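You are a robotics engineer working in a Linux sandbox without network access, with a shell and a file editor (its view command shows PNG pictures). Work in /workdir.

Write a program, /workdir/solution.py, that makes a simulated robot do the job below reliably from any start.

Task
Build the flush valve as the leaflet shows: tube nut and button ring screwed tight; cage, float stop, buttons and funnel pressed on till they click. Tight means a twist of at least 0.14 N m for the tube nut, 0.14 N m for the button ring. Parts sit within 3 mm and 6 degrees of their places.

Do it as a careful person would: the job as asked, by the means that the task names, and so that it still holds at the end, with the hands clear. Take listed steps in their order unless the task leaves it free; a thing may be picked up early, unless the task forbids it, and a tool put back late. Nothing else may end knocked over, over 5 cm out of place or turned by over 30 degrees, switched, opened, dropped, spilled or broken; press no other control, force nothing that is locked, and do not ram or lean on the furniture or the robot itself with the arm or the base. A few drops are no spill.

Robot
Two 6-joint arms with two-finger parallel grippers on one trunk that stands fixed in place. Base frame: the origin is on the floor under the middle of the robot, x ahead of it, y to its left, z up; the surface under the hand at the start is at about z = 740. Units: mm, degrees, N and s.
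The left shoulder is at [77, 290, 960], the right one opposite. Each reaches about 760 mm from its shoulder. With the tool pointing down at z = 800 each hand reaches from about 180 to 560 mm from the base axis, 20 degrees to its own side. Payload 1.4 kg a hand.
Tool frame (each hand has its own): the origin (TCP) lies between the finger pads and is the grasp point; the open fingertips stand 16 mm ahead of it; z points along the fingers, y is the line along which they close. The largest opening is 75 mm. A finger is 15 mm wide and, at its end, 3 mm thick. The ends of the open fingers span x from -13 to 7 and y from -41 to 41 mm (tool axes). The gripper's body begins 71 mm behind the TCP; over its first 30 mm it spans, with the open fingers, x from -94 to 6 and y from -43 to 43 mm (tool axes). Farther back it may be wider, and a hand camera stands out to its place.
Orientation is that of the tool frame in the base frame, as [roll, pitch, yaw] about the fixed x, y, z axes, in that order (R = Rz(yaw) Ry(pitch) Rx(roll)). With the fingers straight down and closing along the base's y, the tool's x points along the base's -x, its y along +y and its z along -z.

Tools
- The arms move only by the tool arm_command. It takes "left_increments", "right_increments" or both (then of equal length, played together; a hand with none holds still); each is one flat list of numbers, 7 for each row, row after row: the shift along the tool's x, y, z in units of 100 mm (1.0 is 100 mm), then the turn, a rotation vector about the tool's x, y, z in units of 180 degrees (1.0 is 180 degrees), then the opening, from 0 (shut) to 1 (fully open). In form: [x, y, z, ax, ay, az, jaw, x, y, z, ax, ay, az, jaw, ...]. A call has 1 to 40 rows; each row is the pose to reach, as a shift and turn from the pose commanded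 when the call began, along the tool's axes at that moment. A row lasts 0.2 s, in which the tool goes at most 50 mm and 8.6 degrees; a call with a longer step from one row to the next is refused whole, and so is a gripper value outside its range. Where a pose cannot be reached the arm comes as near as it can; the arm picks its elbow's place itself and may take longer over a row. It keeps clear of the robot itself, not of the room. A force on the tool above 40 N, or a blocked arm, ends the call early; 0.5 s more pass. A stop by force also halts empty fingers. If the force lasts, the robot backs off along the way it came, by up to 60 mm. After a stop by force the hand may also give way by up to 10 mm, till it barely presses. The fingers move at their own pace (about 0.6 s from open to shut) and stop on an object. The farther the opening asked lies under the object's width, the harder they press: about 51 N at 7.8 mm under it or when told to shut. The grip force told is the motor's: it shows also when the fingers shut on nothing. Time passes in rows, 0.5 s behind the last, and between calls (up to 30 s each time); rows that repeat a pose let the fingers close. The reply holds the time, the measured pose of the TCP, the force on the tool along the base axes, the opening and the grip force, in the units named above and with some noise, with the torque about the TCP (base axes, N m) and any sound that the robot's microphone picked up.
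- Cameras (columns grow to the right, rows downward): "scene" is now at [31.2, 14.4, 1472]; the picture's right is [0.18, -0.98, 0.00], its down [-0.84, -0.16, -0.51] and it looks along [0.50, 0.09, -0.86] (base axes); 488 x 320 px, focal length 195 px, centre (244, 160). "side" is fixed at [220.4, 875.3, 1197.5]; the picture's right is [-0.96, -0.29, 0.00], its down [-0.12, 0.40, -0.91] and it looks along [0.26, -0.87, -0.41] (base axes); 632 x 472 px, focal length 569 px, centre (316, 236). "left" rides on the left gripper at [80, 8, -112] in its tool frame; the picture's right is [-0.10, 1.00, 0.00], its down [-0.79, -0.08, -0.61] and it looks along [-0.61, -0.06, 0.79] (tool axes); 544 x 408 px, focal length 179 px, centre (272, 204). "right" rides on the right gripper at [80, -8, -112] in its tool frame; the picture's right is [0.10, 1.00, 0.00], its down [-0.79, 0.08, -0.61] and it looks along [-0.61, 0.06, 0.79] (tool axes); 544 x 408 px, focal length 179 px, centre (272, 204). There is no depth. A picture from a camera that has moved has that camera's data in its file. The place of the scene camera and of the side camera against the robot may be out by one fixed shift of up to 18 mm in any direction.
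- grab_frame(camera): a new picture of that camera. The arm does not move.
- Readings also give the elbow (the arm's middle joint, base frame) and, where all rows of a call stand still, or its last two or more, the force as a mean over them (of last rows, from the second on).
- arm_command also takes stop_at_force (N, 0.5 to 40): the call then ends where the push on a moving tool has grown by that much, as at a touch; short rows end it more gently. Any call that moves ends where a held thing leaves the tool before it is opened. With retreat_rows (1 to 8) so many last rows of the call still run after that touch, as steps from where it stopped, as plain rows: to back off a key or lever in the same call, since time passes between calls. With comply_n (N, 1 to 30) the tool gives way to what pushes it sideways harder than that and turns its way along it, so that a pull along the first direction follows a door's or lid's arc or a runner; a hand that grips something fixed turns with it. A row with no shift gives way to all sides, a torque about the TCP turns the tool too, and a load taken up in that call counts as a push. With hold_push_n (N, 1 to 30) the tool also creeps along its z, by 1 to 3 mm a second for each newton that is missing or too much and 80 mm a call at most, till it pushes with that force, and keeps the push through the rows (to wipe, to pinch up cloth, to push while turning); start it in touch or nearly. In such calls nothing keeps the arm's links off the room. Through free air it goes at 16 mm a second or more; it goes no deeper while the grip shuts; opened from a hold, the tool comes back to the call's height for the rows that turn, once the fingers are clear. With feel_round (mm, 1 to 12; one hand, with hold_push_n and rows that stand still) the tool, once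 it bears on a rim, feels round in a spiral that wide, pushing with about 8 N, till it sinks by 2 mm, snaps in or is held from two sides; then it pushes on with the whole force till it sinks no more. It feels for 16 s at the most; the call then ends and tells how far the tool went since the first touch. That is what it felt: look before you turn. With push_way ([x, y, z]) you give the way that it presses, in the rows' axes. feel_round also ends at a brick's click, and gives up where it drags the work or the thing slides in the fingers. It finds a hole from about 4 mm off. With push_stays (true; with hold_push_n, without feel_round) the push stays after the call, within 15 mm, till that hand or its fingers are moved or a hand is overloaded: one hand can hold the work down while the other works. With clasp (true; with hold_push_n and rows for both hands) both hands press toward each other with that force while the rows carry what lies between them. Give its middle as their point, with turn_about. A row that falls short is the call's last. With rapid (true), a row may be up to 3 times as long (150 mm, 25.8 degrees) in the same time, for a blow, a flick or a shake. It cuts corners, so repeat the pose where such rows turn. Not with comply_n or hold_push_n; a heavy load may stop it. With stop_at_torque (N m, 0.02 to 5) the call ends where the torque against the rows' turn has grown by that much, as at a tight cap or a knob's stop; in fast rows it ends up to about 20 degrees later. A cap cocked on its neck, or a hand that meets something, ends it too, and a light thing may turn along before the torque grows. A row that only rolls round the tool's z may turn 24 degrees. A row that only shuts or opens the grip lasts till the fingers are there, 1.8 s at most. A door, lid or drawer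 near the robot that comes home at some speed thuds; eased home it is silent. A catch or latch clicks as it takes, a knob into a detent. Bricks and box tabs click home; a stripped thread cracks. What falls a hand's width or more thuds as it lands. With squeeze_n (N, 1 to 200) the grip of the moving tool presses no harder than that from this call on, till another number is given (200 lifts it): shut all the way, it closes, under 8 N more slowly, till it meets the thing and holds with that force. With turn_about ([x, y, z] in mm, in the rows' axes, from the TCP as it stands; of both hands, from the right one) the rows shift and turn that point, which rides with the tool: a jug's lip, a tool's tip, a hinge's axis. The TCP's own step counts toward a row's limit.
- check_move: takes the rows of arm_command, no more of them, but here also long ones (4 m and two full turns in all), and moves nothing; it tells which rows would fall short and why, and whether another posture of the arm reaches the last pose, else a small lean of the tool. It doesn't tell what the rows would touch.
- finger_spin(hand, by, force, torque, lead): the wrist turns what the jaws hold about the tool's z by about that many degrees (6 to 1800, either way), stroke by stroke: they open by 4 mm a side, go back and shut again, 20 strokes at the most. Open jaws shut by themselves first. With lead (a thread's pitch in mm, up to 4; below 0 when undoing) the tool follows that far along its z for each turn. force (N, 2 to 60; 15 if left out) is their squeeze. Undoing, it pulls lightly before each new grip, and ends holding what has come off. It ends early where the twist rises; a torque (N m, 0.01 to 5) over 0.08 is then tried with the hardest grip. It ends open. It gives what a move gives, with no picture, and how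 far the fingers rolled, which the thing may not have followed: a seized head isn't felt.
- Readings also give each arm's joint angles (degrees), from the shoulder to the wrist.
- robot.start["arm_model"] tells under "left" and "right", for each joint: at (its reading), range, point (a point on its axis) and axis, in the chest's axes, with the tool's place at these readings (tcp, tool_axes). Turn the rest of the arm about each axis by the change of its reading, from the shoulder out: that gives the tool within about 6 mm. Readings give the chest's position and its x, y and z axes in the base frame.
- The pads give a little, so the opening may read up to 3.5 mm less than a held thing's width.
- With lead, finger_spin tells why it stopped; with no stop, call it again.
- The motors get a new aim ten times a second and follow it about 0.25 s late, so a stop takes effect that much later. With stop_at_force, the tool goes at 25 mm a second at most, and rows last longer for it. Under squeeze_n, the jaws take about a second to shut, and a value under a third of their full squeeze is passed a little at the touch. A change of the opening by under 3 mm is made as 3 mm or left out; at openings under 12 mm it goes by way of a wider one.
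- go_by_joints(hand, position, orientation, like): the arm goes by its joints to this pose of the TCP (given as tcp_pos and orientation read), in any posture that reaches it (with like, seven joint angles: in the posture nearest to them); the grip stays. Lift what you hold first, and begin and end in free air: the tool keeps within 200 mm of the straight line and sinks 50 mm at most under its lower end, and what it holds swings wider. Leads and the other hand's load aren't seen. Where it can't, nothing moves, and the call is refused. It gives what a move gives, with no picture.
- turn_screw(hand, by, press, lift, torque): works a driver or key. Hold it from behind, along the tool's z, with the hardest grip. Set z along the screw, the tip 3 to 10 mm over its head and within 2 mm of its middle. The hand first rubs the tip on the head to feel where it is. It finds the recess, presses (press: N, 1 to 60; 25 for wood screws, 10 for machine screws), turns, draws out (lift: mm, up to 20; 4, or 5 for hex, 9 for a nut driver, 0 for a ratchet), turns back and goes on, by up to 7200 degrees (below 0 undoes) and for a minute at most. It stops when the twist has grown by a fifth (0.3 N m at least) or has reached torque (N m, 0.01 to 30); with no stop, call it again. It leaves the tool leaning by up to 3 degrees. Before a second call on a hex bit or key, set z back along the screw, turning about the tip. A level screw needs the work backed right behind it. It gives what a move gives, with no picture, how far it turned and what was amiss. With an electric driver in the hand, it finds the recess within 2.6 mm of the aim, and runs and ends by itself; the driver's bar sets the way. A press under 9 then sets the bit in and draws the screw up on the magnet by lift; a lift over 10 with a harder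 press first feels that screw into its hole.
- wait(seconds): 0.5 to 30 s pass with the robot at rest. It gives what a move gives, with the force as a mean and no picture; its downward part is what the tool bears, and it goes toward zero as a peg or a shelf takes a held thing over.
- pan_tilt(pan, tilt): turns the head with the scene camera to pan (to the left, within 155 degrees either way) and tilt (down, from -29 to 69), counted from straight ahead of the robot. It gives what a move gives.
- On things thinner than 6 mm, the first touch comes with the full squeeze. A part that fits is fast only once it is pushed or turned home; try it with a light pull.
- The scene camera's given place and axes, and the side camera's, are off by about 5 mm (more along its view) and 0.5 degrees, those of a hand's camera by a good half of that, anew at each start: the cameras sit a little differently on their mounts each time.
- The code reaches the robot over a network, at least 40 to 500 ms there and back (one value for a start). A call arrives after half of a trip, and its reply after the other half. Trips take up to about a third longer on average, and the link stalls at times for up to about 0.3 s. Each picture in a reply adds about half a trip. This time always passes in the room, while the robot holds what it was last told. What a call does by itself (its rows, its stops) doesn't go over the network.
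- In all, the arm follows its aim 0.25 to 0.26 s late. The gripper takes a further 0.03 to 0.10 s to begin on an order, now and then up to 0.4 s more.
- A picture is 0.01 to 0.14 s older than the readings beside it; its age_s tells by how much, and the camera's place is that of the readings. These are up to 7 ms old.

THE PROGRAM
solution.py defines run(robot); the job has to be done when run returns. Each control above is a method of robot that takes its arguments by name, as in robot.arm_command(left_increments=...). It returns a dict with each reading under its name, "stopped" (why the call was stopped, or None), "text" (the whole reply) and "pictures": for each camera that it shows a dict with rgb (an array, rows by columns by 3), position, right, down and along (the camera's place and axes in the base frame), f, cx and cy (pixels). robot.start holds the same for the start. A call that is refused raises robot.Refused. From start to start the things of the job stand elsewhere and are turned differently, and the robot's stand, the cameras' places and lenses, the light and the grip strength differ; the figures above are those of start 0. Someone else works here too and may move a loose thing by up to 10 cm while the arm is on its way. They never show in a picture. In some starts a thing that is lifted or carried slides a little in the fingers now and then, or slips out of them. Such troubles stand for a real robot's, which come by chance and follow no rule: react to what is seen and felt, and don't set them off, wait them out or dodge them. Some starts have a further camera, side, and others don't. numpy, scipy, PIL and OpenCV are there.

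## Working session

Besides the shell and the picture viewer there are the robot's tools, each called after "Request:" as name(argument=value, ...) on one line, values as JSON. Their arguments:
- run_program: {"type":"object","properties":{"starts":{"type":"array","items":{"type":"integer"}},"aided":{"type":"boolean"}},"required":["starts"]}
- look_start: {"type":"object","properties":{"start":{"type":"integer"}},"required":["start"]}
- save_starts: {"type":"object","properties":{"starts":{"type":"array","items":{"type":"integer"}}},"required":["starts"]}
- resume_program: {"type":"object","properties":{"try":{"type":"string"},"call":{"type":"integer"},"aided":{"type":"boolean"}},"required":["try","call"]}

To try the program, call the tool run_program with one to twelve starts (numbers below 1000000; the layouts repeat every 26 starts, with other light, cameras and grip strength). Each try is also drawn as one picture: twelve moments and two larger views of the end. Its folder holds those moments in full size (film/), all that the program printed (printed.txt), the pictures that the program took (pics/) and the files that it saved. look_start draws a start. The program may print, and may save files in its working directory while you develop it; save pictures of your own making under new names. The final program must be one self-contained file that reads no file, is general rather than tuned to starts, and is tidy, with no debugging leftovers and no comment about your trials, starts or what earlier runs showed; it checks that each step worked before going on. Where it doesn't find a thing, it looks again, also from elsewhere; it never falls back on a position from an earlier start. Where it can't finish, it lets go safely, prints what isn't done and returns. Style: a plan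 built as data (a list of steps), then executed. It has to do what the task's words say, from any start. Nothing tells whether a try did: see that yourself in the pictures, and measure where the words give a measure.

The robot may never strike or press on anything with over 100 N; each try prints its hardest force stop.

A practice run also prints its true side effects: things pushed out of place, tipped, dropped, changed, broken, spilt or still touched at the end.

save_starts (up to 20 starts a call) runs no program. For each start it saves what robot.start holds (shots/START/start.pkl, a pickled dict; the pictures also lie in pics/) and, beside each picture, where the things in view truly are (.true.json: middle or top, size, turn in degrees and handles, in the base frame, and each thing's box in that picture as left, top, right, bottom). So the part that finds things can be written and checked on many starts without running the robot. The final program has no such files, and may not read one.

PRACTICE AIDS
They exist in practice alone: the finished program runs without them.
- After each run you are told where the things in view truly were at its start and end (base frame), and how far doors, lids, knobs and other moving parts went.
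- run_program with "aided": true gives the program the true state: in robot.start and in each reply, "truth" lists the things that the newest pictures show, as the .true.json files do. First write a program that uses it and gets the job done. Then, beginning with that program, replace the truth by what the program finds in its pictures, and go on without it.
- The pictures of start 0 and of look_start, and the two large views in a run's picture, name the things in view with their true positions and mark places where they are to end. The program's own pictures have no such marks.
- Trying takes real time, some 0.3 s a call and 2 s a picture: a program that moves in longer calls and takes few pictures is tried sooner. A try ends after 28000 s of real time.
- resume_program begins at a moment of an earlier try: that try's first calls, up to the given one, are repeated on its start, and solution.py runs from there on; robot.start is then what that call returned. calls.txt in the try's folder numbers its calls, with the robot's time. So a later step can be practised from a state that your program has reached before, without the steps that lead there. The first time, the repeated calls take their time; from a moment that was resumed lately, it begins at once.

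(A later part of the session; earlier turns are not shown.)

```bash
cd /workdir; ls; wc -l *.py; cat xlib.py
```

```text
__pycache__
kin_test.py
mont.py
pics
runs
shots
solution.py
start0
t1.py
t2.py
tab.py
v
xerr.py
xerr2.py
xfit.py
xlib.py
xmod.py
xvis.py
   23 kin_test.py
   15 mont.py
   22 solution.py
    9 t1.py
    8 t2.py
   18 tab.py
   39 xerr.py
   27 xerr2.py
   65 xfit.py
   91 xlib.py
   46 xmod.py
  133 xvis.py
  496 total
"""exploration library"""
import numpy as np, pickle, time
from scipy.spatial.transform import Rotation as Rot
np.set_printoptions(precision=2,suppress=True,linewidth=170)
rad,deg=np.radians,np.degrees
def rx(a): c,s=np.cos(rad(a)),np.sin(rad(a)); return np.array([[1,0,0],[0,c,-s],[0,s,c]])
def ry(a): c,s=np.cos(rad(a)),np.sin(rad(a)); return np.array([[c,0,s],[0,1,0],[-s,0,c]])
def rz(a): c,s=np.cos(rad(a)),np.sin(rad(a)); return np.array([[c,-s,0],[s,c,0],[0,0,1]])
R0=np.diag([-1.,1,-1])
def pose(R,p):
    T=np.eye(4);T[:3,:3]=R;T[:3,3]=p;return T
def inv(T): return pose(T[:3,:3].T,-T[:3,:3].T@T[:3,3])
def down(h=0,lean=0,side=0): return rz(h)@ry(-lean)@rx(side)@R0
def rv(R): return deg(Rot.from_matrix(R).as_rotvec())
def fromrv(v): return Rot.from_rotvec(rad(v)).as_matrix()
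SIDE={'left':1,'right':-1}
LO=np.array([-148,-88,2,-88,2,-118.]);HI=np.array([173,118,175,88,178,118.])
OFF=np.array([44,0,166.3])
L1,L2,A2=264.,np.hypot(245,60),deg(np.arctan2(60,245))
def fk(h,q,full=False):
    s=SIDE[h]; Z=rz(-s*q[0]); b=np.array([60,300*s,960.])
    sh=b+Z@[20,0,0]; el=sh+Z@ry(q[1])@[0,0,264]; wr=el+Z@ry(q[1]+q[2]-90)@[245,0,60]
    P=Z@ry(q[1]+q[2]+q[3]-180); W=wr+P@[0,0,-74]
    R=P@rx(s*(q[4]-90))@rz(s*q[5])@R0
    T=pose(R,W+R@OFF)
    if full:
        ax=[np.array([0,0,-s]),Z[:,1],Z[:,1],Z[:,1],s*P[:,0],-s*R[:,2]]
        return T,np.array([b,sh,el,wr,W,W]),np.array(ax)
    return T
def ik(h,T):
    s=SIDE[h];R=T[:3,:3];W=T[:3,3]-R@OFF-[60,300*s,960]
    psi=deg(np.arctan2(W[1],W[0])); M=rz(-psi)@R@R0
    a=deg(np.arcsin(np.clip(-M[1,2],-1,1)));phi=deg(np.arctan2(M[0,2],M[2,2]));b=deg(np.arctan2(M[1,0],M[1,1]))
    r=np.hypot(W[0],W[1])-20+74*np.sin(rad(phi)); z=W[2]+74*np.cos(rad(phi)); d=np.hypot(r,z)
    if d>L1+L2-0.01: return None
    al=deg(np.arccos(np.clip((L1**2+d*d-L2**2)/(2*L1*d),-1,1))); be=deg(np.arccos(np.clip((L1**2+L2**2-d*d)/(2*L1*L2),-1,1)))
    q2=deg(np.arctan2(r,z))-al; q4=180-be+A2
    return np.array([-s*psi,q2,q4,phi+180-q2-q4,90+s*a,s*b])
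def margin(h,T):
    q=ik(h,T)
    if q is None: return -99
    return min((q-LO).min(),(HI-q).min(),q[2]-A2-8)
def interp(A,B,n):
    v=rv(A[:3,:3].T@B[:3,:3])
    return [pose(A[:3,:3]@fromrv(v*t),A[:3,3]+(B[:3,3]-A[:3,3])*t) for t in np.arange(1,n+1)/n]
def campose(p):
    R=np.array([p['right'],p['down'],p['along']]).T
    u,_,vt=np.linalg.svd(R); return pose(u@vt,p['position'])
class Bot:
    def __init__(s,robot):
        s.robot=robot; s.r=robot.start; s.cmd={h:s.T(h) for h in SIDE}; s.jaw={h:min(1,s.r[h+'_opening']/75) for h in SIDE}
        s.shots=[]; s.f=open('log.txt','w'); s.truth={}; s.upd(robot.start); s.n=0
    def log(s,*a): print(*a,file=s.f,flush=True)
    def upd(s,r):
        for t in r.get('truth') or []: s.truth[t['name']]=t
        if 'left_tcp_pos' in r:
            s.r=r
            ex={k:v for k,v in r.items() if not(k.startswith(('left_','right_','chest','head')) or 'joints allow' in k or k in('text','truth','pictures','time_s','arm_model')) and v}
            if ex: s.log('  EXTRA',r['time_s'],ex)
            ex=[l for l in r['text'].split('\n') if l.split(':')[0] not in r]
            if ex: s.log('  TEXT',r['time_s'],ex)
        return r
    def T(s,h): return pose(Rot.from_euler('xyz',s.r[h+'_orientation'],degrees=True).as_matrix(),s.r[h+'_tcp_pos'])
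    def q(s,h): return np.delete(np.array(s.r[h+'_joint angles']),2)
    def F(s,h): return np.array(s.r[h+'_contact_force'])
    def rows(s,h,Ts,jaw=None,**k):
        if jaw is not None: s.jaw[h]=jaw
        for i in range(0,len(Ts),40):
            I=inv(s.cmd[h]); L=[]
            for T in Ts[i:i+40]:
                D=I@T; L+=list(D[:3,3]/100)+list(rv(D[:3,:3])/180)+[s.jaw[h]]
            r=s.upd(s.robot.arm_command(**{h+'_increments':[float(x) for x in L]},**k)); s.n+=1
            s.cmd[h]=Ts[i:i+40][-1]
            if r['stopped']:
                s.log('STOP',r['stopped']); s.cmd[h]=s.T(h); break
        return r
    def line(s,h,T,mm=30,dg=7,jaw=None,hold=0,**k):
        D=inv(s.cmd[h])@T; n=int(max(np.linalg.norm(D[:3,3])/mm,np.linalg.norm(rv(D[:3,:3]))/dg))+1
        return s.rows(h,interp(s.cmd[h],T,n)+[T]*hold,jaw,**k)
    def joint(s,h,T,mm=40,dg=7.5,jaw=None,hold=0,**k):
        a,b=ik(h,s.cmd[h]),ik(h,T); n=1
        while True:
            Ts=[fk(h,a+(b-a)*t) for t in np.arange(n+1)/n]
            if all(np.linalg.norm((inv(A)@B)[:3,3])<mm and np.linalg.norm(rv((inv(A)@B)[:3,:3]))<dg for A,B in zip(Ts,Ts[1:])): break
            n+=1
        return s.rows(h,Ts[1:]+[T]*hold,jaw,**k)
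    def snap(s,cam,tag=''):
        r=s.upd(s.robot.grab_frame(camera=cam)); s.n+=1; p=dict(r['pictures'][cam]); p['tag']=tag; p['cam']=cam
        p['read']={k:v for k,v in s.r.items() if k not in('pictures','text','truth')}; p['truth']=dict(s.truth)
        s.shots.append(p); return p
    def save(s): pickle.dump(s.shots,open('shots.pkl','wb'))
```

```bash
cd /workdir; cat xvis.py xmod.py; cat solution.py
```

```text
import numpy as np, cv2
from xlib import *
from scipy.spatial import ConvexHull
cv2.setNumThreads(1)
def ap(T,P): return P@T[:3,:3].T+T[:3,3]
def hull(P):
    e=ConvexHull(np.array(P,float)).equations
    return e[np.unique(e.round(4),axis=0,return_index=True)[1]]
def boxpts(lo,hi): return [[x,y,z] for x in(lo[0],hi[0]) for y in(lo[1],hi[1]) for z in(lo[2],hi[2])]
class Shape:
    def __init__(s,lathes=(),boxes=(),counts=None):
        s.lathes=lathes; s.boxes=boxes; seg=[]; E=[]; s.counts=[]; it=iter(counts) if counts else None
        def cnt(n):
            n=next(it) if it else int(n); s.counts.append(n); return n
        sil=[]
        for x,y,prof in lathes:
            p=np.array(prof,float); d=np.roll(p,-1,0)-p; nrm=np.c_[d[:,1],-d[:,0]]/np.maximum(np.hypot(*d.T),1e-9)[:,None]
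            for i,(r,z) in enumerate(p):
                if r>0 or r+d[i,0]>0: seg.append([x,y,r,z,d[i,0],d[i,1] if abs(d[i,1])>1e-3 else 1e-3])
                if nrm[i,0]>0.5 and d[i,1]>2:
                    n=cnt(np.clip(d[i,1]/3,2,14)); t=(np.arange(n)+.5)/n
                    sil+=[[x,y,r+d[i,0]*u,z+d[i,1]*u,nrm[i,0],nrm[i,1],sg,d[i,1]/n,len(E)*0+i] for u in t for sg in(-1,1)]
                if r<=0: continue
                n=cnt(np.clip(2*r,16,48)); a=(np.arange(n)+.5)*2*np.pi/n; c,sn=np.cos(a),np.sin(a); o=np.ones(n)
                convex=d[i-1,0]*d[i,1]-d[i-1,1]*d[i,0]>0
                E.append(np.c_[x+r*c,y+r*sn,z*o,-sn,c,0*o,nrm[i-1,0]*c,nrm[i-1,0]*sn,nrm[i-1,1]*o,nrm[i,0]*c,nrm[i,0]*sn,nrm[i,1]*o,o*2*np.pi*r/n,o*convex])
        I=np.eye(3)
        for lo,hi in boxes:
            lo,hi=np.array(lo,float),np.array(hi,float)
            for k in range(3):
                i,j=(k+1)%3,(k+2)%3
                for a in(0,1):
                    for b in(0,1):
                        n=cnt(np.clip((hi[k]-lo[k])/3,2,16)); P=np.zeros((n,3)); P[:,k]=lo[k]+(hi[k]-lo[k])*(np.arange(n)+.5)/n
                        P[:,i]=(lo,hi)[a][i];P[:,j]=(lo,hi)[b][j]
                        E.append(np.c_[P,np.tile(np.r_[I[k],I[i]*(2*a-1),I[j]*(2*b-1),(hi[k]-lo[k])/n,1],(n,1))])
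        s.seg=np.array(seg).reshape(-1,6); s.E=np.vstack(E); s.sil=np.array(sil).reshape(-1,9)
        s.hulls=[hull(boxpts(*b)) for b in boxes]
        s.mid=(s.E[:,:3].min(0)+s.E[:,:3].max(0))/2; s.rad=np.linalg.norm(s.E[:,:3]-s.mid,axis=1).max()+1
    def edges(s,c):
        """points, tangents, outward, facing, is-outline, length  seen from c"""
        E=s.E; v=c-E[:,:3]; v/=np.linalg.norm(v,axis=1)[:,None]
        f1,f2=(E[:,6:9]*v).sum(1),(E[:,9:12]*v).sum(1)
        ok=np.where(E[:,13]>0,np.maximum(f1,f2)>0.03,np.minimum(f1,f2)>0.03); out=np.minimum(f1,f2)<0
        x,y,r,z,nr,nz,sg,ln,_=s.sil.T; d=np.hypot(c[0]-x,c[1]-y); k=(r-nz/nr*(c[2]-z))/d
        a=np.arctan2(c[1]-y,c[0]-x)+sg*np.arccos(np.clip(k,-1,1)); ca,sa=np.cos(a),np.sin(a)
        return (np.r_[E[:,:3],np.c_[x+r*ca,y+r*sa,z]],np.r_[E[:,3:6],np.c_[-nz*ca,-nz*sa,nr]],np.r_[E[:,6:9]+E[:,9:12],np.c_[nr*ca,nr*sa,nz]],
                np.r_[ok,abs(k)<0.98],np.r_[out,np.ones(len(k),bool)],np.r_[E[:,12],ln])
    def hides(s,P,c):
        D=c-P; H=np.zeros(len(P),bool)
        t=np.clip(((s.mid-P)*D).sum(1)/(D*D).sum(1),0,1); near=np.linalg.norm(P+t[:,None]*D-s.mid,axis=1)<s.rad
        if not near.any(): return H
        P,D=P[near],D[near]; x,y,r,z,dr,dz=s.seg.T; k=dr/dz
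        px,py,pz=P[:,:1]-x,P[:,1:2]-y,P[:,2:]-z; dx,dy,dzz=D[:,:1],D[:,1:2],D[:,2:]
        r0,r1=r+k*pz,k*dzz; A=dx*dx+dy*dy-r1*r1; B=px*dx+py*dy-r0*r1; disc=B*B-A*(px*px+py*py-r0*r0); q=np.sqrt(np.maximum(disc,0)); h=np.zeros(len(P),bool)
        with np.errstate(all='ignore'):
            for t in((-B-q)/A,(-B+q)/A):
                u=(pz+t*dzz)/dz; h|=((disc>0)&(t>0)&(t<1)&(u>=0)&(u<=1)).any(1)
        for e in s.hulls: h|=hull_hides(e,P,D)
        H[near]=h; return H
def hull_hides(e,P,D):
    a,b=P@e[:,:3].T+e[:,3],D@e[:,:3].T; t=-a/np.where(abs(b)<1e-9,1e-9,b)
    return np.where(b<=-1e-9,t,0).max(1).clip(0)<np.where(b>-1e-9,t,1).min(1).clip(None,1)
def cyl(r,z0,z1,x=0,y=0): return (x,y,[(0,z0),(r,z0),(r,z1),(0,z1)])
def handhulls(w,m=2.5):
    H=[]
    for s in(-1,1):
        P=[]
        for x,z,t in[(8,17,3),(-4,17,3),(-90,-46,20),(-90,-62,24),(9,-62,25),(9,-48,25)]:
            for y in(w/2-m*.5,w/2+t+m): P.append([x+(m if x>0 else 0),s*y,z+(m if z>0 else 0)])
        H.append(hull(P))
    H.append(hull(boxpts((-96,-48,-90),(9,48,-56)))); H.append(hull(boxpts((-75,-31,-240),(-13,31,-85))))
    return H
class Pic:
    def __init__(s,p):
        s.f=p['f']; s.c=np.array([p['cx']-.5,p['cy']-.5]); s.rgb=p['rgb']; s.im=p['rgb'].astype(np.float32); s.read=campose(p)
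    def proj(s,X): return X[...,:2]/X[...,2:]*s.f+s.c
    def at(s,U,im=None): return cv2.remap(s.im if im is None else im,U.astype(np.float32),None,cv2.INTER_CUBIC,borderMode=cv2.BORDER_REPLICATE)
def visible(pic,C,name,objs,hands=()):
    sh,T=objs[name]; c=ap(inv(T),C[:3,3]); P,Tn,N,ok,out,ln=sh.edges(c)
    M=inv(C)@T; X=ap(M,P); U=pic.proj(X); h,w=pic.rgb.shape[:2]
    ok=ok&(X[:,2]>15)&(U[:,0]>4)&(U[:,0]<w-5)&(U[:,1]>4)&(U[:,1]<h-5)
    idx=np.flatnonzero(ok)
    if len(idx)==0: return idx,None,None,None,None
    Q=ap(T,P[idx]+0.25*N[idx]/np.linalg.norm(N[idx],axis=1)[:,None]); hid=Q[:,2]<739.5
    hid[:]=False
    for o,(s2,T2) in objs.items():
        I=inv(T2); hid|=s2.hides(ap(I,Q),ap(I,C[:3,3]))
    for Th,HH in hands:
        I=inv(Th); q=ap(I,Q); D=ap(I,C[:3,3])-q
        for e in HH: hid|=hull_hides(e,q,D)
    idx=idx[~hid]; X=X[idx]; U=U[idx]
    t=pic.proj(X+0.01*Tn[idx]@M[:3,:3].T)-U; L=np.linalg.norm(t,axis=1); t/=L[:,None]+1e-12; n=np.c_[t[:,1],-t[:,0]]
    o=pic.proj(X+0.01*N[idx]@M[:3,:3].T)-U; n*=np.where((o*n).sum(1)<0,-1,1)[:,None]
    return idx,U,n,out[idx],ln[idx]*L*100
def profile(pic,U,n,R,step=0.5):
    s=np.arange(-R-1,R+1.01,step); t=np.c_[-n[:,1],n[:,0]]
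    V=sum(pic.at(U[:,None]+n[:,None]*s[None,:,None]+k*t[:,None]) for k in(-1,0,1))/3
    k=int(round(0.5/step)); G=V[:,2*k:]-V[:,:-2*k]
    return s[k:-k],np.linalg.norm(G,axis=2),V
def peaks(s,g,sig,thr=6):
    pk=(g[:,1:-1]>=g[:,:-2])&(g[:,1:-1]>g[:,2:])&(g[:,1:-1]>thr)
    sc=pk*np.sqrt(g[:,1:-1])*np.exp(-.5*(s[1:-1]/np.reshape(sig,(-1,1)))**2); j=sc.argmax(1)+1; i=np.arange(len(j))
    a,b,c=g[i,j-1],g[i,j],g[i,j+1]
    return s[j]+(s[1]-s[0])*.5*(a-c)/np.minimum(a-2*b+c,-1e-6),b*(sc.max(1)>0)
def overlay(pic,C,objs,hands=(),k=4,box=None,names=None,flip=True):
    h,w=pic.rgb.shape[:2]; x0,y0,x1,y1=box or (0,0,w,h); x0,y0=max(0,x0),max(0,y0)
    im=cv2.resize(pic.rgb[y0:y1,x0:x1,::-1],None,fx=k,fy=k,interpolation=cv2.INTER_CUBIC).copy()
    for nme in (names if names is not None else objs):
        idx,U,n,out,ln=visible(pic,C,nme,objs,hands)
        if len(idx)==0: continue
        for u,o in zip(U,out): cv2.circle(im,tuple((((u-[x0,y0]+.5)*k-.5)*8).astype(int)),7,(255,0,255) if o else (0,255,0),-1,cv2.LINE_AA,3)
    return im[::-1,::-1].copy() if flip else im
def orient_map(im,sig=0.8,eps=5.):
    b=cv2.GaussianBlur(im,(0,0),sig); gx=cv2.Sobel(b,-1,1,0,scale=1/8); gy=cv2.Sobel(b,-1,0,1,scale=1/8)
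    a,c,d=(gx*gx).sum(2),(gy*gy).sum(2),(gx*gy).sum(2); t=a+c+eps**2
    return np.dstack([(a-c)/t,2*d/t])
def scoremap(F,U,n,out,w,R,lam=1.):
    """F: H,W,3 = cos2, sin2, colour likelihood"""
    lo=np.floor(U.min(0)).astype(int)-4; hi=np.ceil(U.max(0)).astype(int)+5; K=np.zeros((hi[1]-lo[1],hi[0]-lo[0],3),np.float32)
    w=w*np.where(out,1,0.5); w=w/w.sum(); wo=w*out/max((w*out).sum(),1e-6)*lam
    def splat(P,ch,v):
        P=P-lo; i=np.floor(P).astype(int); f=P-i
        for a in(0,1):
            for b in(0,1): np.add.at(K[...,ch],(i[:,1]+b,i[:,0]+a),v*abs(1-a-f[:,0])*abs(1-b-f[:,1]))
    splat(U,0,w*(n[:,0]**2-n[:,1]**2)); splat(U,1,w*2*n[:,0]*n[:,1]); splat(U-1.5*n,2,wo); splat(U+2*n,2,-wo)
    a,b=lo-R,hi+R; h,ww=F.shape[:2]; W=np.zeros((b[1]-a[1],b[0]-a[0],3),np.float32)
    x0,y0,x1,y1=max(a[0],0),max(a[1],0),min(b[0],ww),min(b[1],h); W[y0-a[1]:y1-a[1],x0-a[0]:x1-a[0]]=F[y0:y1,x0:x1]
    return cv2.matchTemplate(W,K,cv2.TM_CCORR)
def twist(x,piv): R=fromrv(x[3:]); return pose(R,piv-R@piv+x[:3])
def jac(pic,C,Xw,n,piv):
    X=ap(inv(C),Xw); g=np.c_[n,-(n*X[:,:2]).sum(1)/X[:,2]]*pic.f/X[:,2:]@C[:3,:3].T
    return np.c_[g,rad(np.cross(Xw-piv,g))]
from xvis import *
import json,os
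DEF={
'valve seal':dict(r=23.5,t=4,rh=8,h=14,rb=4.5),
'valve piston':dict(r=21.5,t=3,rs=10,h=68,c=1),
'ring float':dict(r=21.5,h=30,rb=11),
'overflow tube':dict(r=13,h=134,rb=10.5),
'side float':dict(r=14.5,h=28,rb=4.5),
'float stop':dict(r=7.7,h=17,c=1.5),
'tube nut':dict(r=20.3,h=15,rb=14),
'valve cage':dict(r=28.4,h=100,rb=26),
'button ring':dict(r=27.4,h=15,rb=23),
'large flush button':dict(r=10.3,h=19,c=1.5),
'small flush button':dict(r=7.5,h=19,c=1.5),
'overflow funnel':dict(r0=16.2,z=12,r=20.5,h=26,rb=18.5),
'valve cover':dict(r0=25,z0=7,r=29,z1=13,r1=22.5,z2=21,ex=65,er=17,eb=14,ez0=7,ez1=12,aw=7,bx=-8,br=3.5,gx=12,gr=2.5,h=31),
'valve foot':dict(r=36,t=12,ro=32,ri=29,zw=20,pr=4,ph=68,sx=65,so=16,si=13.5,sh=30,rx=-49,r1=7,z1=52,r2=3.5,h=100,x0=-63,x1=86,w0=14,w1=19),
}
if os.path.exists('/workdir/dims.json'):
    for k,v in json.load(open('/workdir/dims.json')).items(): DEF[k].update({a:b for a,b in v.items() if a in DEF[k]})
class D(dict): __getattr__=dict.__getitem__
def tube(r,rb,z0,z1,x=0): return (x,0,[(rb,z0),(r,z0),(r,z1),(rb,z1)])
def make(n,d=None,counts=None):
    d=D(d or DEF[n]); B=[]
    if n=='valve seal': L=[(0,0,[(d.rb,0),(d.r,0),(d.r,d.t),(d.rh,d.t),(d.rh,d.h),(d.rb,d.h)])]
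    elif n=='valve piston': L=[(0,0,[(0,0),(d.r,0),(d.r,d.t),(d.rs,d.t),(d.rs,d.h-d.c),(d.rs-d.c,d.h),(0,d.h)])]
    elif n in('float stop','large flush button','small flush button'): L=[(0,0,[(0,0),(d.r,0),(d.r,d.h-d.c),(d.r-d.c,d.h),(0,d.h)])]
    elif n=='overflow funnel': L=[(0,0,[(13.3,0),(d.r0,0),(d.r0,d.z),(d.r,d.h),(d.rb,d.h),(13.3,d.z)])]
    elif n=='valve cover':
        L=[(0,0,[(0,0),(d.r0,0),(d.r0,d.z0),(d.r,d.z0),(d.r,d.z1),(d.r1,d.z1),(d.r1,d.z2),(0,d.z2)]),tube(d.er,d.eb,d.ez0,d.ez1,d.ex),cyl(d.br,d.z2,d.h,d.bx),cyl(d.gr,d.z2,d.h,d.gx)]
        B=[((25,-d.aw,d.ez0),(d.ex-15,d.aw,d.ez1-.3))]
    elif n=='valve foot':
        L=[(0,0,[(0,0),(d.r,0),(d.r,d.t),(d.ro,d.t),(d.ro,d.zw),(d.ri,d.zw),(d.ri,d.t),(d.pr,d.t),(d.pr,d.ph),(0,d.ph)]),tube(d.so,d.si,d.t,d.sh,d.sx),(d.rx,0,[(0,d.t),(d.r1,d.t),(d.r1,d.z1),(d.r2,d.z1),(d.r2,d.h),(0,d.h)])]
        B=[((d.x0,-d.w0,0),(-20,d.w0,d.t)),((20,-d.w1,0),(d.x1,d.w1,d.t))]
    else: L=[tube(d.r,d.rb,0,d.h)]
    return Shape(L,B,counts)
def truepose(t):
    n=t['name']; c=np.array(t['centre']); R=rz(t['yaw'])
    if t['tilt']>45: R=rz(t['yaw'])@rx(90)
    mid={'valve foot':[(DEF['valve foot']['x0']+DEF['valve foot']['x1'])/2,0,50],'valve cover':[26.5,0,15.5]}.get(n,[0,0,DEF[n]['h']/2])
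    p=c-R@mid
    if t['tilt']<45: p[2]=740
    return pose(R,p)
def shot_hand(p,C,h=None):
    h=p['cam']; r=p['read']; Tr=pose(Rot.from_euler('xyz',r[h+'_orientation'],degrees=True).as_matrix(),r[h+'_tcp_pos'])
    return C@inv(campose(p))@Tr, handhulls(r[h+'_opening'],4)
import sys; sys.path.insert(0,'/workdir')
from xlib import *
def run(robot):
    t0=time.time()
    b=Bot(robot); rng=np.random.default_rng(int(robot.start['left_tcp_pos'][1]*10)%1000+1000)
    park={h:pose(down(SIDE[h]*60,0),[170,560*SIDE[h],1000]) for h in SIDE}
    for h in SIDE: b.joint(h,park[h])
    b.upd(robot.pan_tilt(pan=0,tilt=58)); b.snap('scene','park'); b.snap('side','park')
    for h in SIDE:
        s=SIDE[h]
        P=[(300,470,950,25,5),(470,400,950,10,20),(310,280,950,0,0),(480,230,950,-10,20),(450,60,950,-25,20),(310,70,950,-30,0)]
        for x,y,z,hd,ln in P:
            T=pose(down(hd*s,ln),[x,y*s,z]); b.joint(h,T,hold=1); b.snap(h,'survey'); b.log(h,margin(h,T),b.T(h)[:3,3]-T[:3,3],rv(inv(T)[:3,:3]@b.T(h)[:3,:3]))
        last=np.array([0,0,0.])
        for k in range(9):
            while True:
                T=pose(down(s*(-150+k*28),rng.uniform(-30,20),rng.uniform(-20,20)),[rng.uniform(270,430),s*rng.uniform(-30,300),rng.uniform(915,950)])
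                if margin(h,T)>3 or rng.uniform()<0.002: break
            if margin(h,T)<3: continue
            b.joint(h,T,hold=1); b.snap(h,'cal'); b.log(h,b.T(h)[:3,3]-T[:3,3],rv(inv(T)[:3,:3]@b.T(h)[:3,:3]))
        b.joint(h,park[h])
    b.save(); print(t0%10000,time.time()%10000)
```

```bash
cd /workdir; cat xfit.py xerr.py xerr2.py mont.py tab.py; ls runs runs/005* runs/007*; ls v | head -80
```

```text
from xmod import *
COL={'valve seal':'red','valve piston':'blue','overflow funnel':'blue','ring float':'yellow','side float':'green','float stop':'orange','tube nut':'black','overflow tube':'white','valve cage':'white','valve foot':'grey','valve cover':'grey'}
def classes(rgb):
    hsv=cv2.cvtColor(cv2.GaussianBlur(rgb.astype(np.float32)/255,(0,0),.7),cv2.COLOR_RGB2HSV); h,s,v=hsv[...,0],hsv[...,1],hsv[...,2]
    hu=lambda a,w:abs((h-a+180)%360-180)<w
    return dict(red=hu(2,11)&(s>.55),orange=hu(22,10)&(s>.68),yellow=hu(46,12)&(s>.68),green=hu(125,35)&(s>.4),blue=hu(222,20)&(s>.55),black=v<.22,white=(s<.2)&(v>.45),grey=((s<.17)|hu(215,40))&(s<.45)&(v>.2)&(v<.8))
def world_pts(objs,nme,C,idx):
    sh,T=objs[nme]; return ap(T,sh.edges(ap(inv(T),C[:3,3]))[0][idx])
def matches(pic,C,objs,hands,R,names=None):
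    M=[]
    for nme in names or objs:
        idx,U,n,out,ln=visible(pic,C,nme,objs,hands)
        if len(idx)<10: continue
        s,g,_=profile(pic,U,n,R); d,b=peaks(s,g,R*0.6)
        w=np.minimum(ln,2.5)/2.5*np.where(out,1,.4)*b/(b+15)*(0.3 if 'button' in nme else 1)
        M.append(dict(name=nme,idx=idx,U=U+d[:,None]*n,n=n,d=d,w=w,out=out,X=world_pts(objs,nme,C,idx)))
    return M
def refine(pic,C,objs,p,Rs=(4,3,2,2,1.5),names=None):
    for R in Rs:
        M=matches(pic,C,objs,[shot_hand(p,C)] if p['cam'] in SIDE else [],R,names)
        if not M: return C,None,0
        X,n,U,w=[np.concatenate([m[k] for m in M]) for k in('X','n','U','w')]
        for it in range(3):
            d=((U-pic.proj(ap(inv(C),X)))*n).sum(1); J=-jac(pic,C,X,n,C[:3,3]); ww=w/(1+(d/(R*.3))**2)
            H=J.T@(J*ww[:,None])+np.diag([1e-2]*3+[.1]*3); C=twist(np.linalg.solve(H,J.T@(ww*d)),C[:3,3])@C
    return C,H,(w*(abs(d)<.6)).sum()/max(w.sum(),1e-6)
def coarse(pic,C0,objs,p,R=45):
    O=orient_map(pic.im); cl=classes(pic.rgb); hands=[shot_hand(p,C0)] if p['cam'] in SIDE else []; maps=[]
    for nme in objs:
        if nme not in COL: continue
        idx,U,n,out,ln=visible(pic,C0,nme,objs,hands)
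        if len(idx)<15: continue
        S=scoremap(np.dstack([O,cl[COL[nme]].astype(np.float32)]),U,n,out,ln,R); Xw=world_pts(objs,nme,C0,idx).mean(0)
        j=np.unravel_index(S.argmax(),S.shape); maps.append((nme,Xw,cv2.dilate(S,np.ones((5,5))),np.array([j[1]-R,j[0]-R]),S.max()))
    if len(maps)<3: return None
    X=np.array([m[1] for m in maps]); U0=pic.proj(ap(inv(C0),X)); W=C0[:3,3]+C0[:3,:3]@[0,120,0]
    P=np.diag(1/np.array([6,6,6,4,4,4.])**2); best=(-1,None)
    def solve(ii):
        C=C0; x=np.zeros(6)
        for it in range(3):
            Xi=np.repeat(X[ii],2,0); n=np.tile(np.eye(2),(len(ii),1)); J=-jac(pic,C,Xi,n,W)
            d=(U0[ii]+[maps[i][3] for i in ii]-pic.proj(ap(inv(C),X[ii]))).ravel()
            x=x+np.linalg.solve(J.T@J/4+P,J.T@d/4-P@x); C=twist(x,W)@C0
        return C,x
    for a in range(len(maps)):
        for b in range(a):
            C,x=solve([a,b]); dd=pic.proj(ap(inv(C),X))-U0; ii=[i for i in range(len(maps)) if np.linalg.norm(dd[i]-maps[i][3])<7]
            if len(ii)<3: continue
            C,x=solve(ii); dd=np.clip(pic.proj(ap(inv(C),X))-U0+R,0,2*R).round().astype(int)
            sc=sum(m[2][d[1],d[0]] for m,d in zip(maps,dd))-0.02*x@P@x
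            if sc>best[0]: best=(sc,C)
    return best[1]
if __name__=='__main__':
    import sys
    SH={n:make(n) for n in DEF}
    for run in sys.argv[1:]:
        S=pickle.load(open(run+'/shots.pkl','rb')); out=[]
        for i,p in enumerate(S):
            pic=Pic(p); objs={n:(SH[n],truepose(t)) for n,t in p['truth'].items() if n in SH}
            C=coarse(pic,pic.read,objs,p)
            if C is None: continue
            C,H,q=refine(pic,C,objs,p)
            if H is None: continue
            out.append((i,C,H,q)); print(run,i,p['cam'],round(q,2),C[:3,3]-pic.read[:3,3],rv(C[:3,:3]@pic.read[:3,:3].T),np.sqrt(np.diag(np.linalg.inv(H))).max().round(2))
        pickle.dump(out,open(run+'/cams.pkl','wb'))
from xmod import *
from scipy.optimize import least_squares
import sys
def load(runs,qmin=0.55):
    G=[]
    for run in runs:
        S=pickle.load(open(run+'/shots.pkl','rb')); C=pickle.load(open(run+'/cams.pkl','rb'))
        for h in SIDE:
            L=[]
            for i,c,H,q in C:
                p=S[i]
                if p['cam']!=h or q<qmin: continue
                r=p['read']; Tr=pose(Rot.from_euler('xyz',r[h+'_orientation'],degrees=True).as_matrix(),r[h+'_tcp_pos'])
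                L.append(dict(i=i,C=c,H=H,q=np.delete(r[h+'_joint angles'],2),M=inv(Tr)@campose(p),tag=p['tag']))
            if len(L)>4: G.append((run,h,L))
    return G
MASS=[(1,2,.5,1.2),(2,3,.5,1.0),(3,4,.5,.45)]
def grav(h,q):
    T,P,A=fk(h,q,True); tau=np.zeros(6)
    items=[(2,(P[1]+P[2])/2,1.3),(3,(P[2]+P[3])/2,1.0),(4,(P[3]+P[4])/2,.45),(5,ap(T,np.array([-44,0,-160.])),.4),(6,ap(T,np.array([-40,0,-85.])),.7)]
    for k,c,m in items:
        for j in range(k): tau[j]+=A[j]@np.cross(c-P[j],[0,0,-9.81*m])/1000
    return tau
def res(h,L,x,sag,extra=None):
    R=[];Wt=[]
    for l in L:
        C=fk(h,l['q']+x[:6]+sag(l))@l['M']@pose(fromrv(x[9:12]),x[6:9])
        e=np.r_[l['C'][:3,3]-C[:3,3],rv(l['C'][:3,:3]@C[:3,:3].T)]
        cov=np.linalg.inv(l['H'])*.5+np.diag([.3,.3,.3,.05,.05,.05])**2
        R.append(e);Wt.append(np.linalg.solve(np.linalg.cholesky(cov),e))
    return np.array(R),np.array(Wt)
if __name__=='__main__':
    for run,h,L in load(sys.argv[1:]):
        for l in L: l['tau']=grav(h,l['q'])
        for mode in (0,1):
            sag=lambda x:(lambda l:mode*l['tau']*np.r_[0,x[12:16],0])
            f=lambda x:np.r_[res(h,L,x,sag(x))[1].ravel(),x[:6]/5,x[6:9]/3,x[9:12]/.3,x[12:]/1]
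            r=least_squares(f,np.zeros(16),loss='soft_l1',f_scale=2); e,w=res(h,L,r.x,sag(r.x))
            print(run[-7:],h[0],len(L),'off',r.x[:6],'mnt',r.x[6:12].round(1),'sag',r.x[12:],'rms',np.sqrt((e**2).mean(0)),'chi',np.sqrt((w**2).mean()).round(1))
from xerr import *
G=load(sys.argv[1:])
for run,h,L in G:
    prev=None
    for l in L:
        l['tau']=grav(h,l['q']); l['dir']=np.sign(l['q']-prev) if prev is not None else np.zeros(6); prev=l['q']
def model(h,l,P):
    q=l['q']+P.get('off',0)+P.get('sag',0)*l['tau']+P.get('back',0)*l['dir']+P.get('gsign',0)*np.tanh(l['tau']/.1)+P.get('scale',0)*rad(l['q']-[0,30,90,50,90,0])
    T=fk(h,q)
    if 'tool' in P: T=T@pose(fromrv(P['tool'][3:]),P['tool'][:3])
    if 'base' in P: T=twist(P['base'],np.array([60,300*SIDE[h],960]))@T
    return T@l['M']@pose(fromrv(P['mnt'][3:]),P['mnt'][:3])
PRI=dict(off=5,mnt=np.r_[3,3,3,.3,.3,.3],tool=np.r_[15,15,15,5,5,5],base=np.r_[10,10,10,2,2,2],sag=2,back=1,gsign=1,scale=3)
def fit(h,L,keys):
    def un(x): return {k:x[6*i:6*i+6] for i,k in enumerate(keys)}
    def rs(x):
        P=un(x);R=[];W=[]
        for l in L:
            C=model(h,l,P); e=np.r_[l['C'][:3,3]-C[:3,3],rv(l['C'][:3,:3]@C[:3,:3].T)]
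            cov=np.linalg.inv(l['H'])*.5+np.diag([.3,.3,.3,.05,.05,.05])**2
            R.append(e);W.append(np.linalg.solve(np.linalg.cholesky(cov),e))
        return np.array(R),np.array(W)
    r=least_squares(lambda x:np.r_[rs(x)[1].ravel(),np.concatenate([v/PRI[k] for k,v in un(x).items()])],np.zeros(6*len(keys)),method='lm')
    e,w=rs(r.x); return un(r.x),e,w
if __name__=='__main__':
  for keys in (['off','tool'],['off','base'],['off','tool','base'],['off','tool','sag'],['off','tool','back'],['off','tool','scale']):
    print(keys,[np.sqrt((fit(h,L,['mnt']+keys)[2]**2).mean()).round(1).item() for run,h,L in G])
import sys,cv2,numpy as np
def mont(files,cols,out,scale=1,labels=None):
    ims=[cv2.imread(f) if isinstance(f,str) else f for f in files]
    ims=[cv2.resize(i,None,fx=scale,fy=scale,interpolation=cv2.INTER_CUBIC if scale>=1 else cv2.INTER_AREA) for i in ims]
    h=max(i.shape[0] for i in ims);w=max(i.shape[1] for i in ims)
    rows=(len(ims)+cols-1)//cols
    M=np.zeros((rows*h,cols*w,3),np.uint8)
    for k,i in enumerate(ims):
        r,c=divmod(k,cols); M[r*h:r*h+i.shape[0],c*w:c*w+i.shape[1]]=i
        l=labels[k] if labels else (files[k][-28:] if isinstance(files[k],str) else str(k))
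        cv2.putText(M,l,(c*w+3,r*h+12),0,0.4,(0,0,0),3)
        cv2.putText(M,l,(c*w+3,r*h+12),0,0.4,(0,255,255),1)
    cv2.imwrite(out,M)
if __name__=='__main__':
    mont(sys.argv[4:],int(sys.argv[2]),sys.argv[1],float(sys.argv[3]))
import json,glob,pickle,sys
def truth(s):
    T={}
    for f in glob.glob(f'shots/{s}/pics/*.true.json'):
        for t in json.load(open(f))['things']:
            T[t['name']]=t
    return T
if __name__=='__main__':
    names=set()
    for s in range(28):
        T=truth(s); names|=set(T)
    for n in sorted(names):
        print(n)
        for s in range(28):
            T=truth(s)
            t=T.get(n)
            print('  ',s,None if not t else (t['centre'],t['size'],t['yaw'],t['tilt']), end=';' if s%3!=2 else '\n')
        print()
runs:
002_start1
004_start1
005_start1
006_start1
007_start1
008_start0
008_start10
008_start3
008_start8

runs/005_start1:
calls.txt
film
film.png
log.txt
pics
printed.txt
shots.pkl
solution.py

runs/007_start1:
calls.txt
film
film.png
log.txt
pics
printed.txt
shots.pkl
solution.py
a.png
b.png
fit.txt
```

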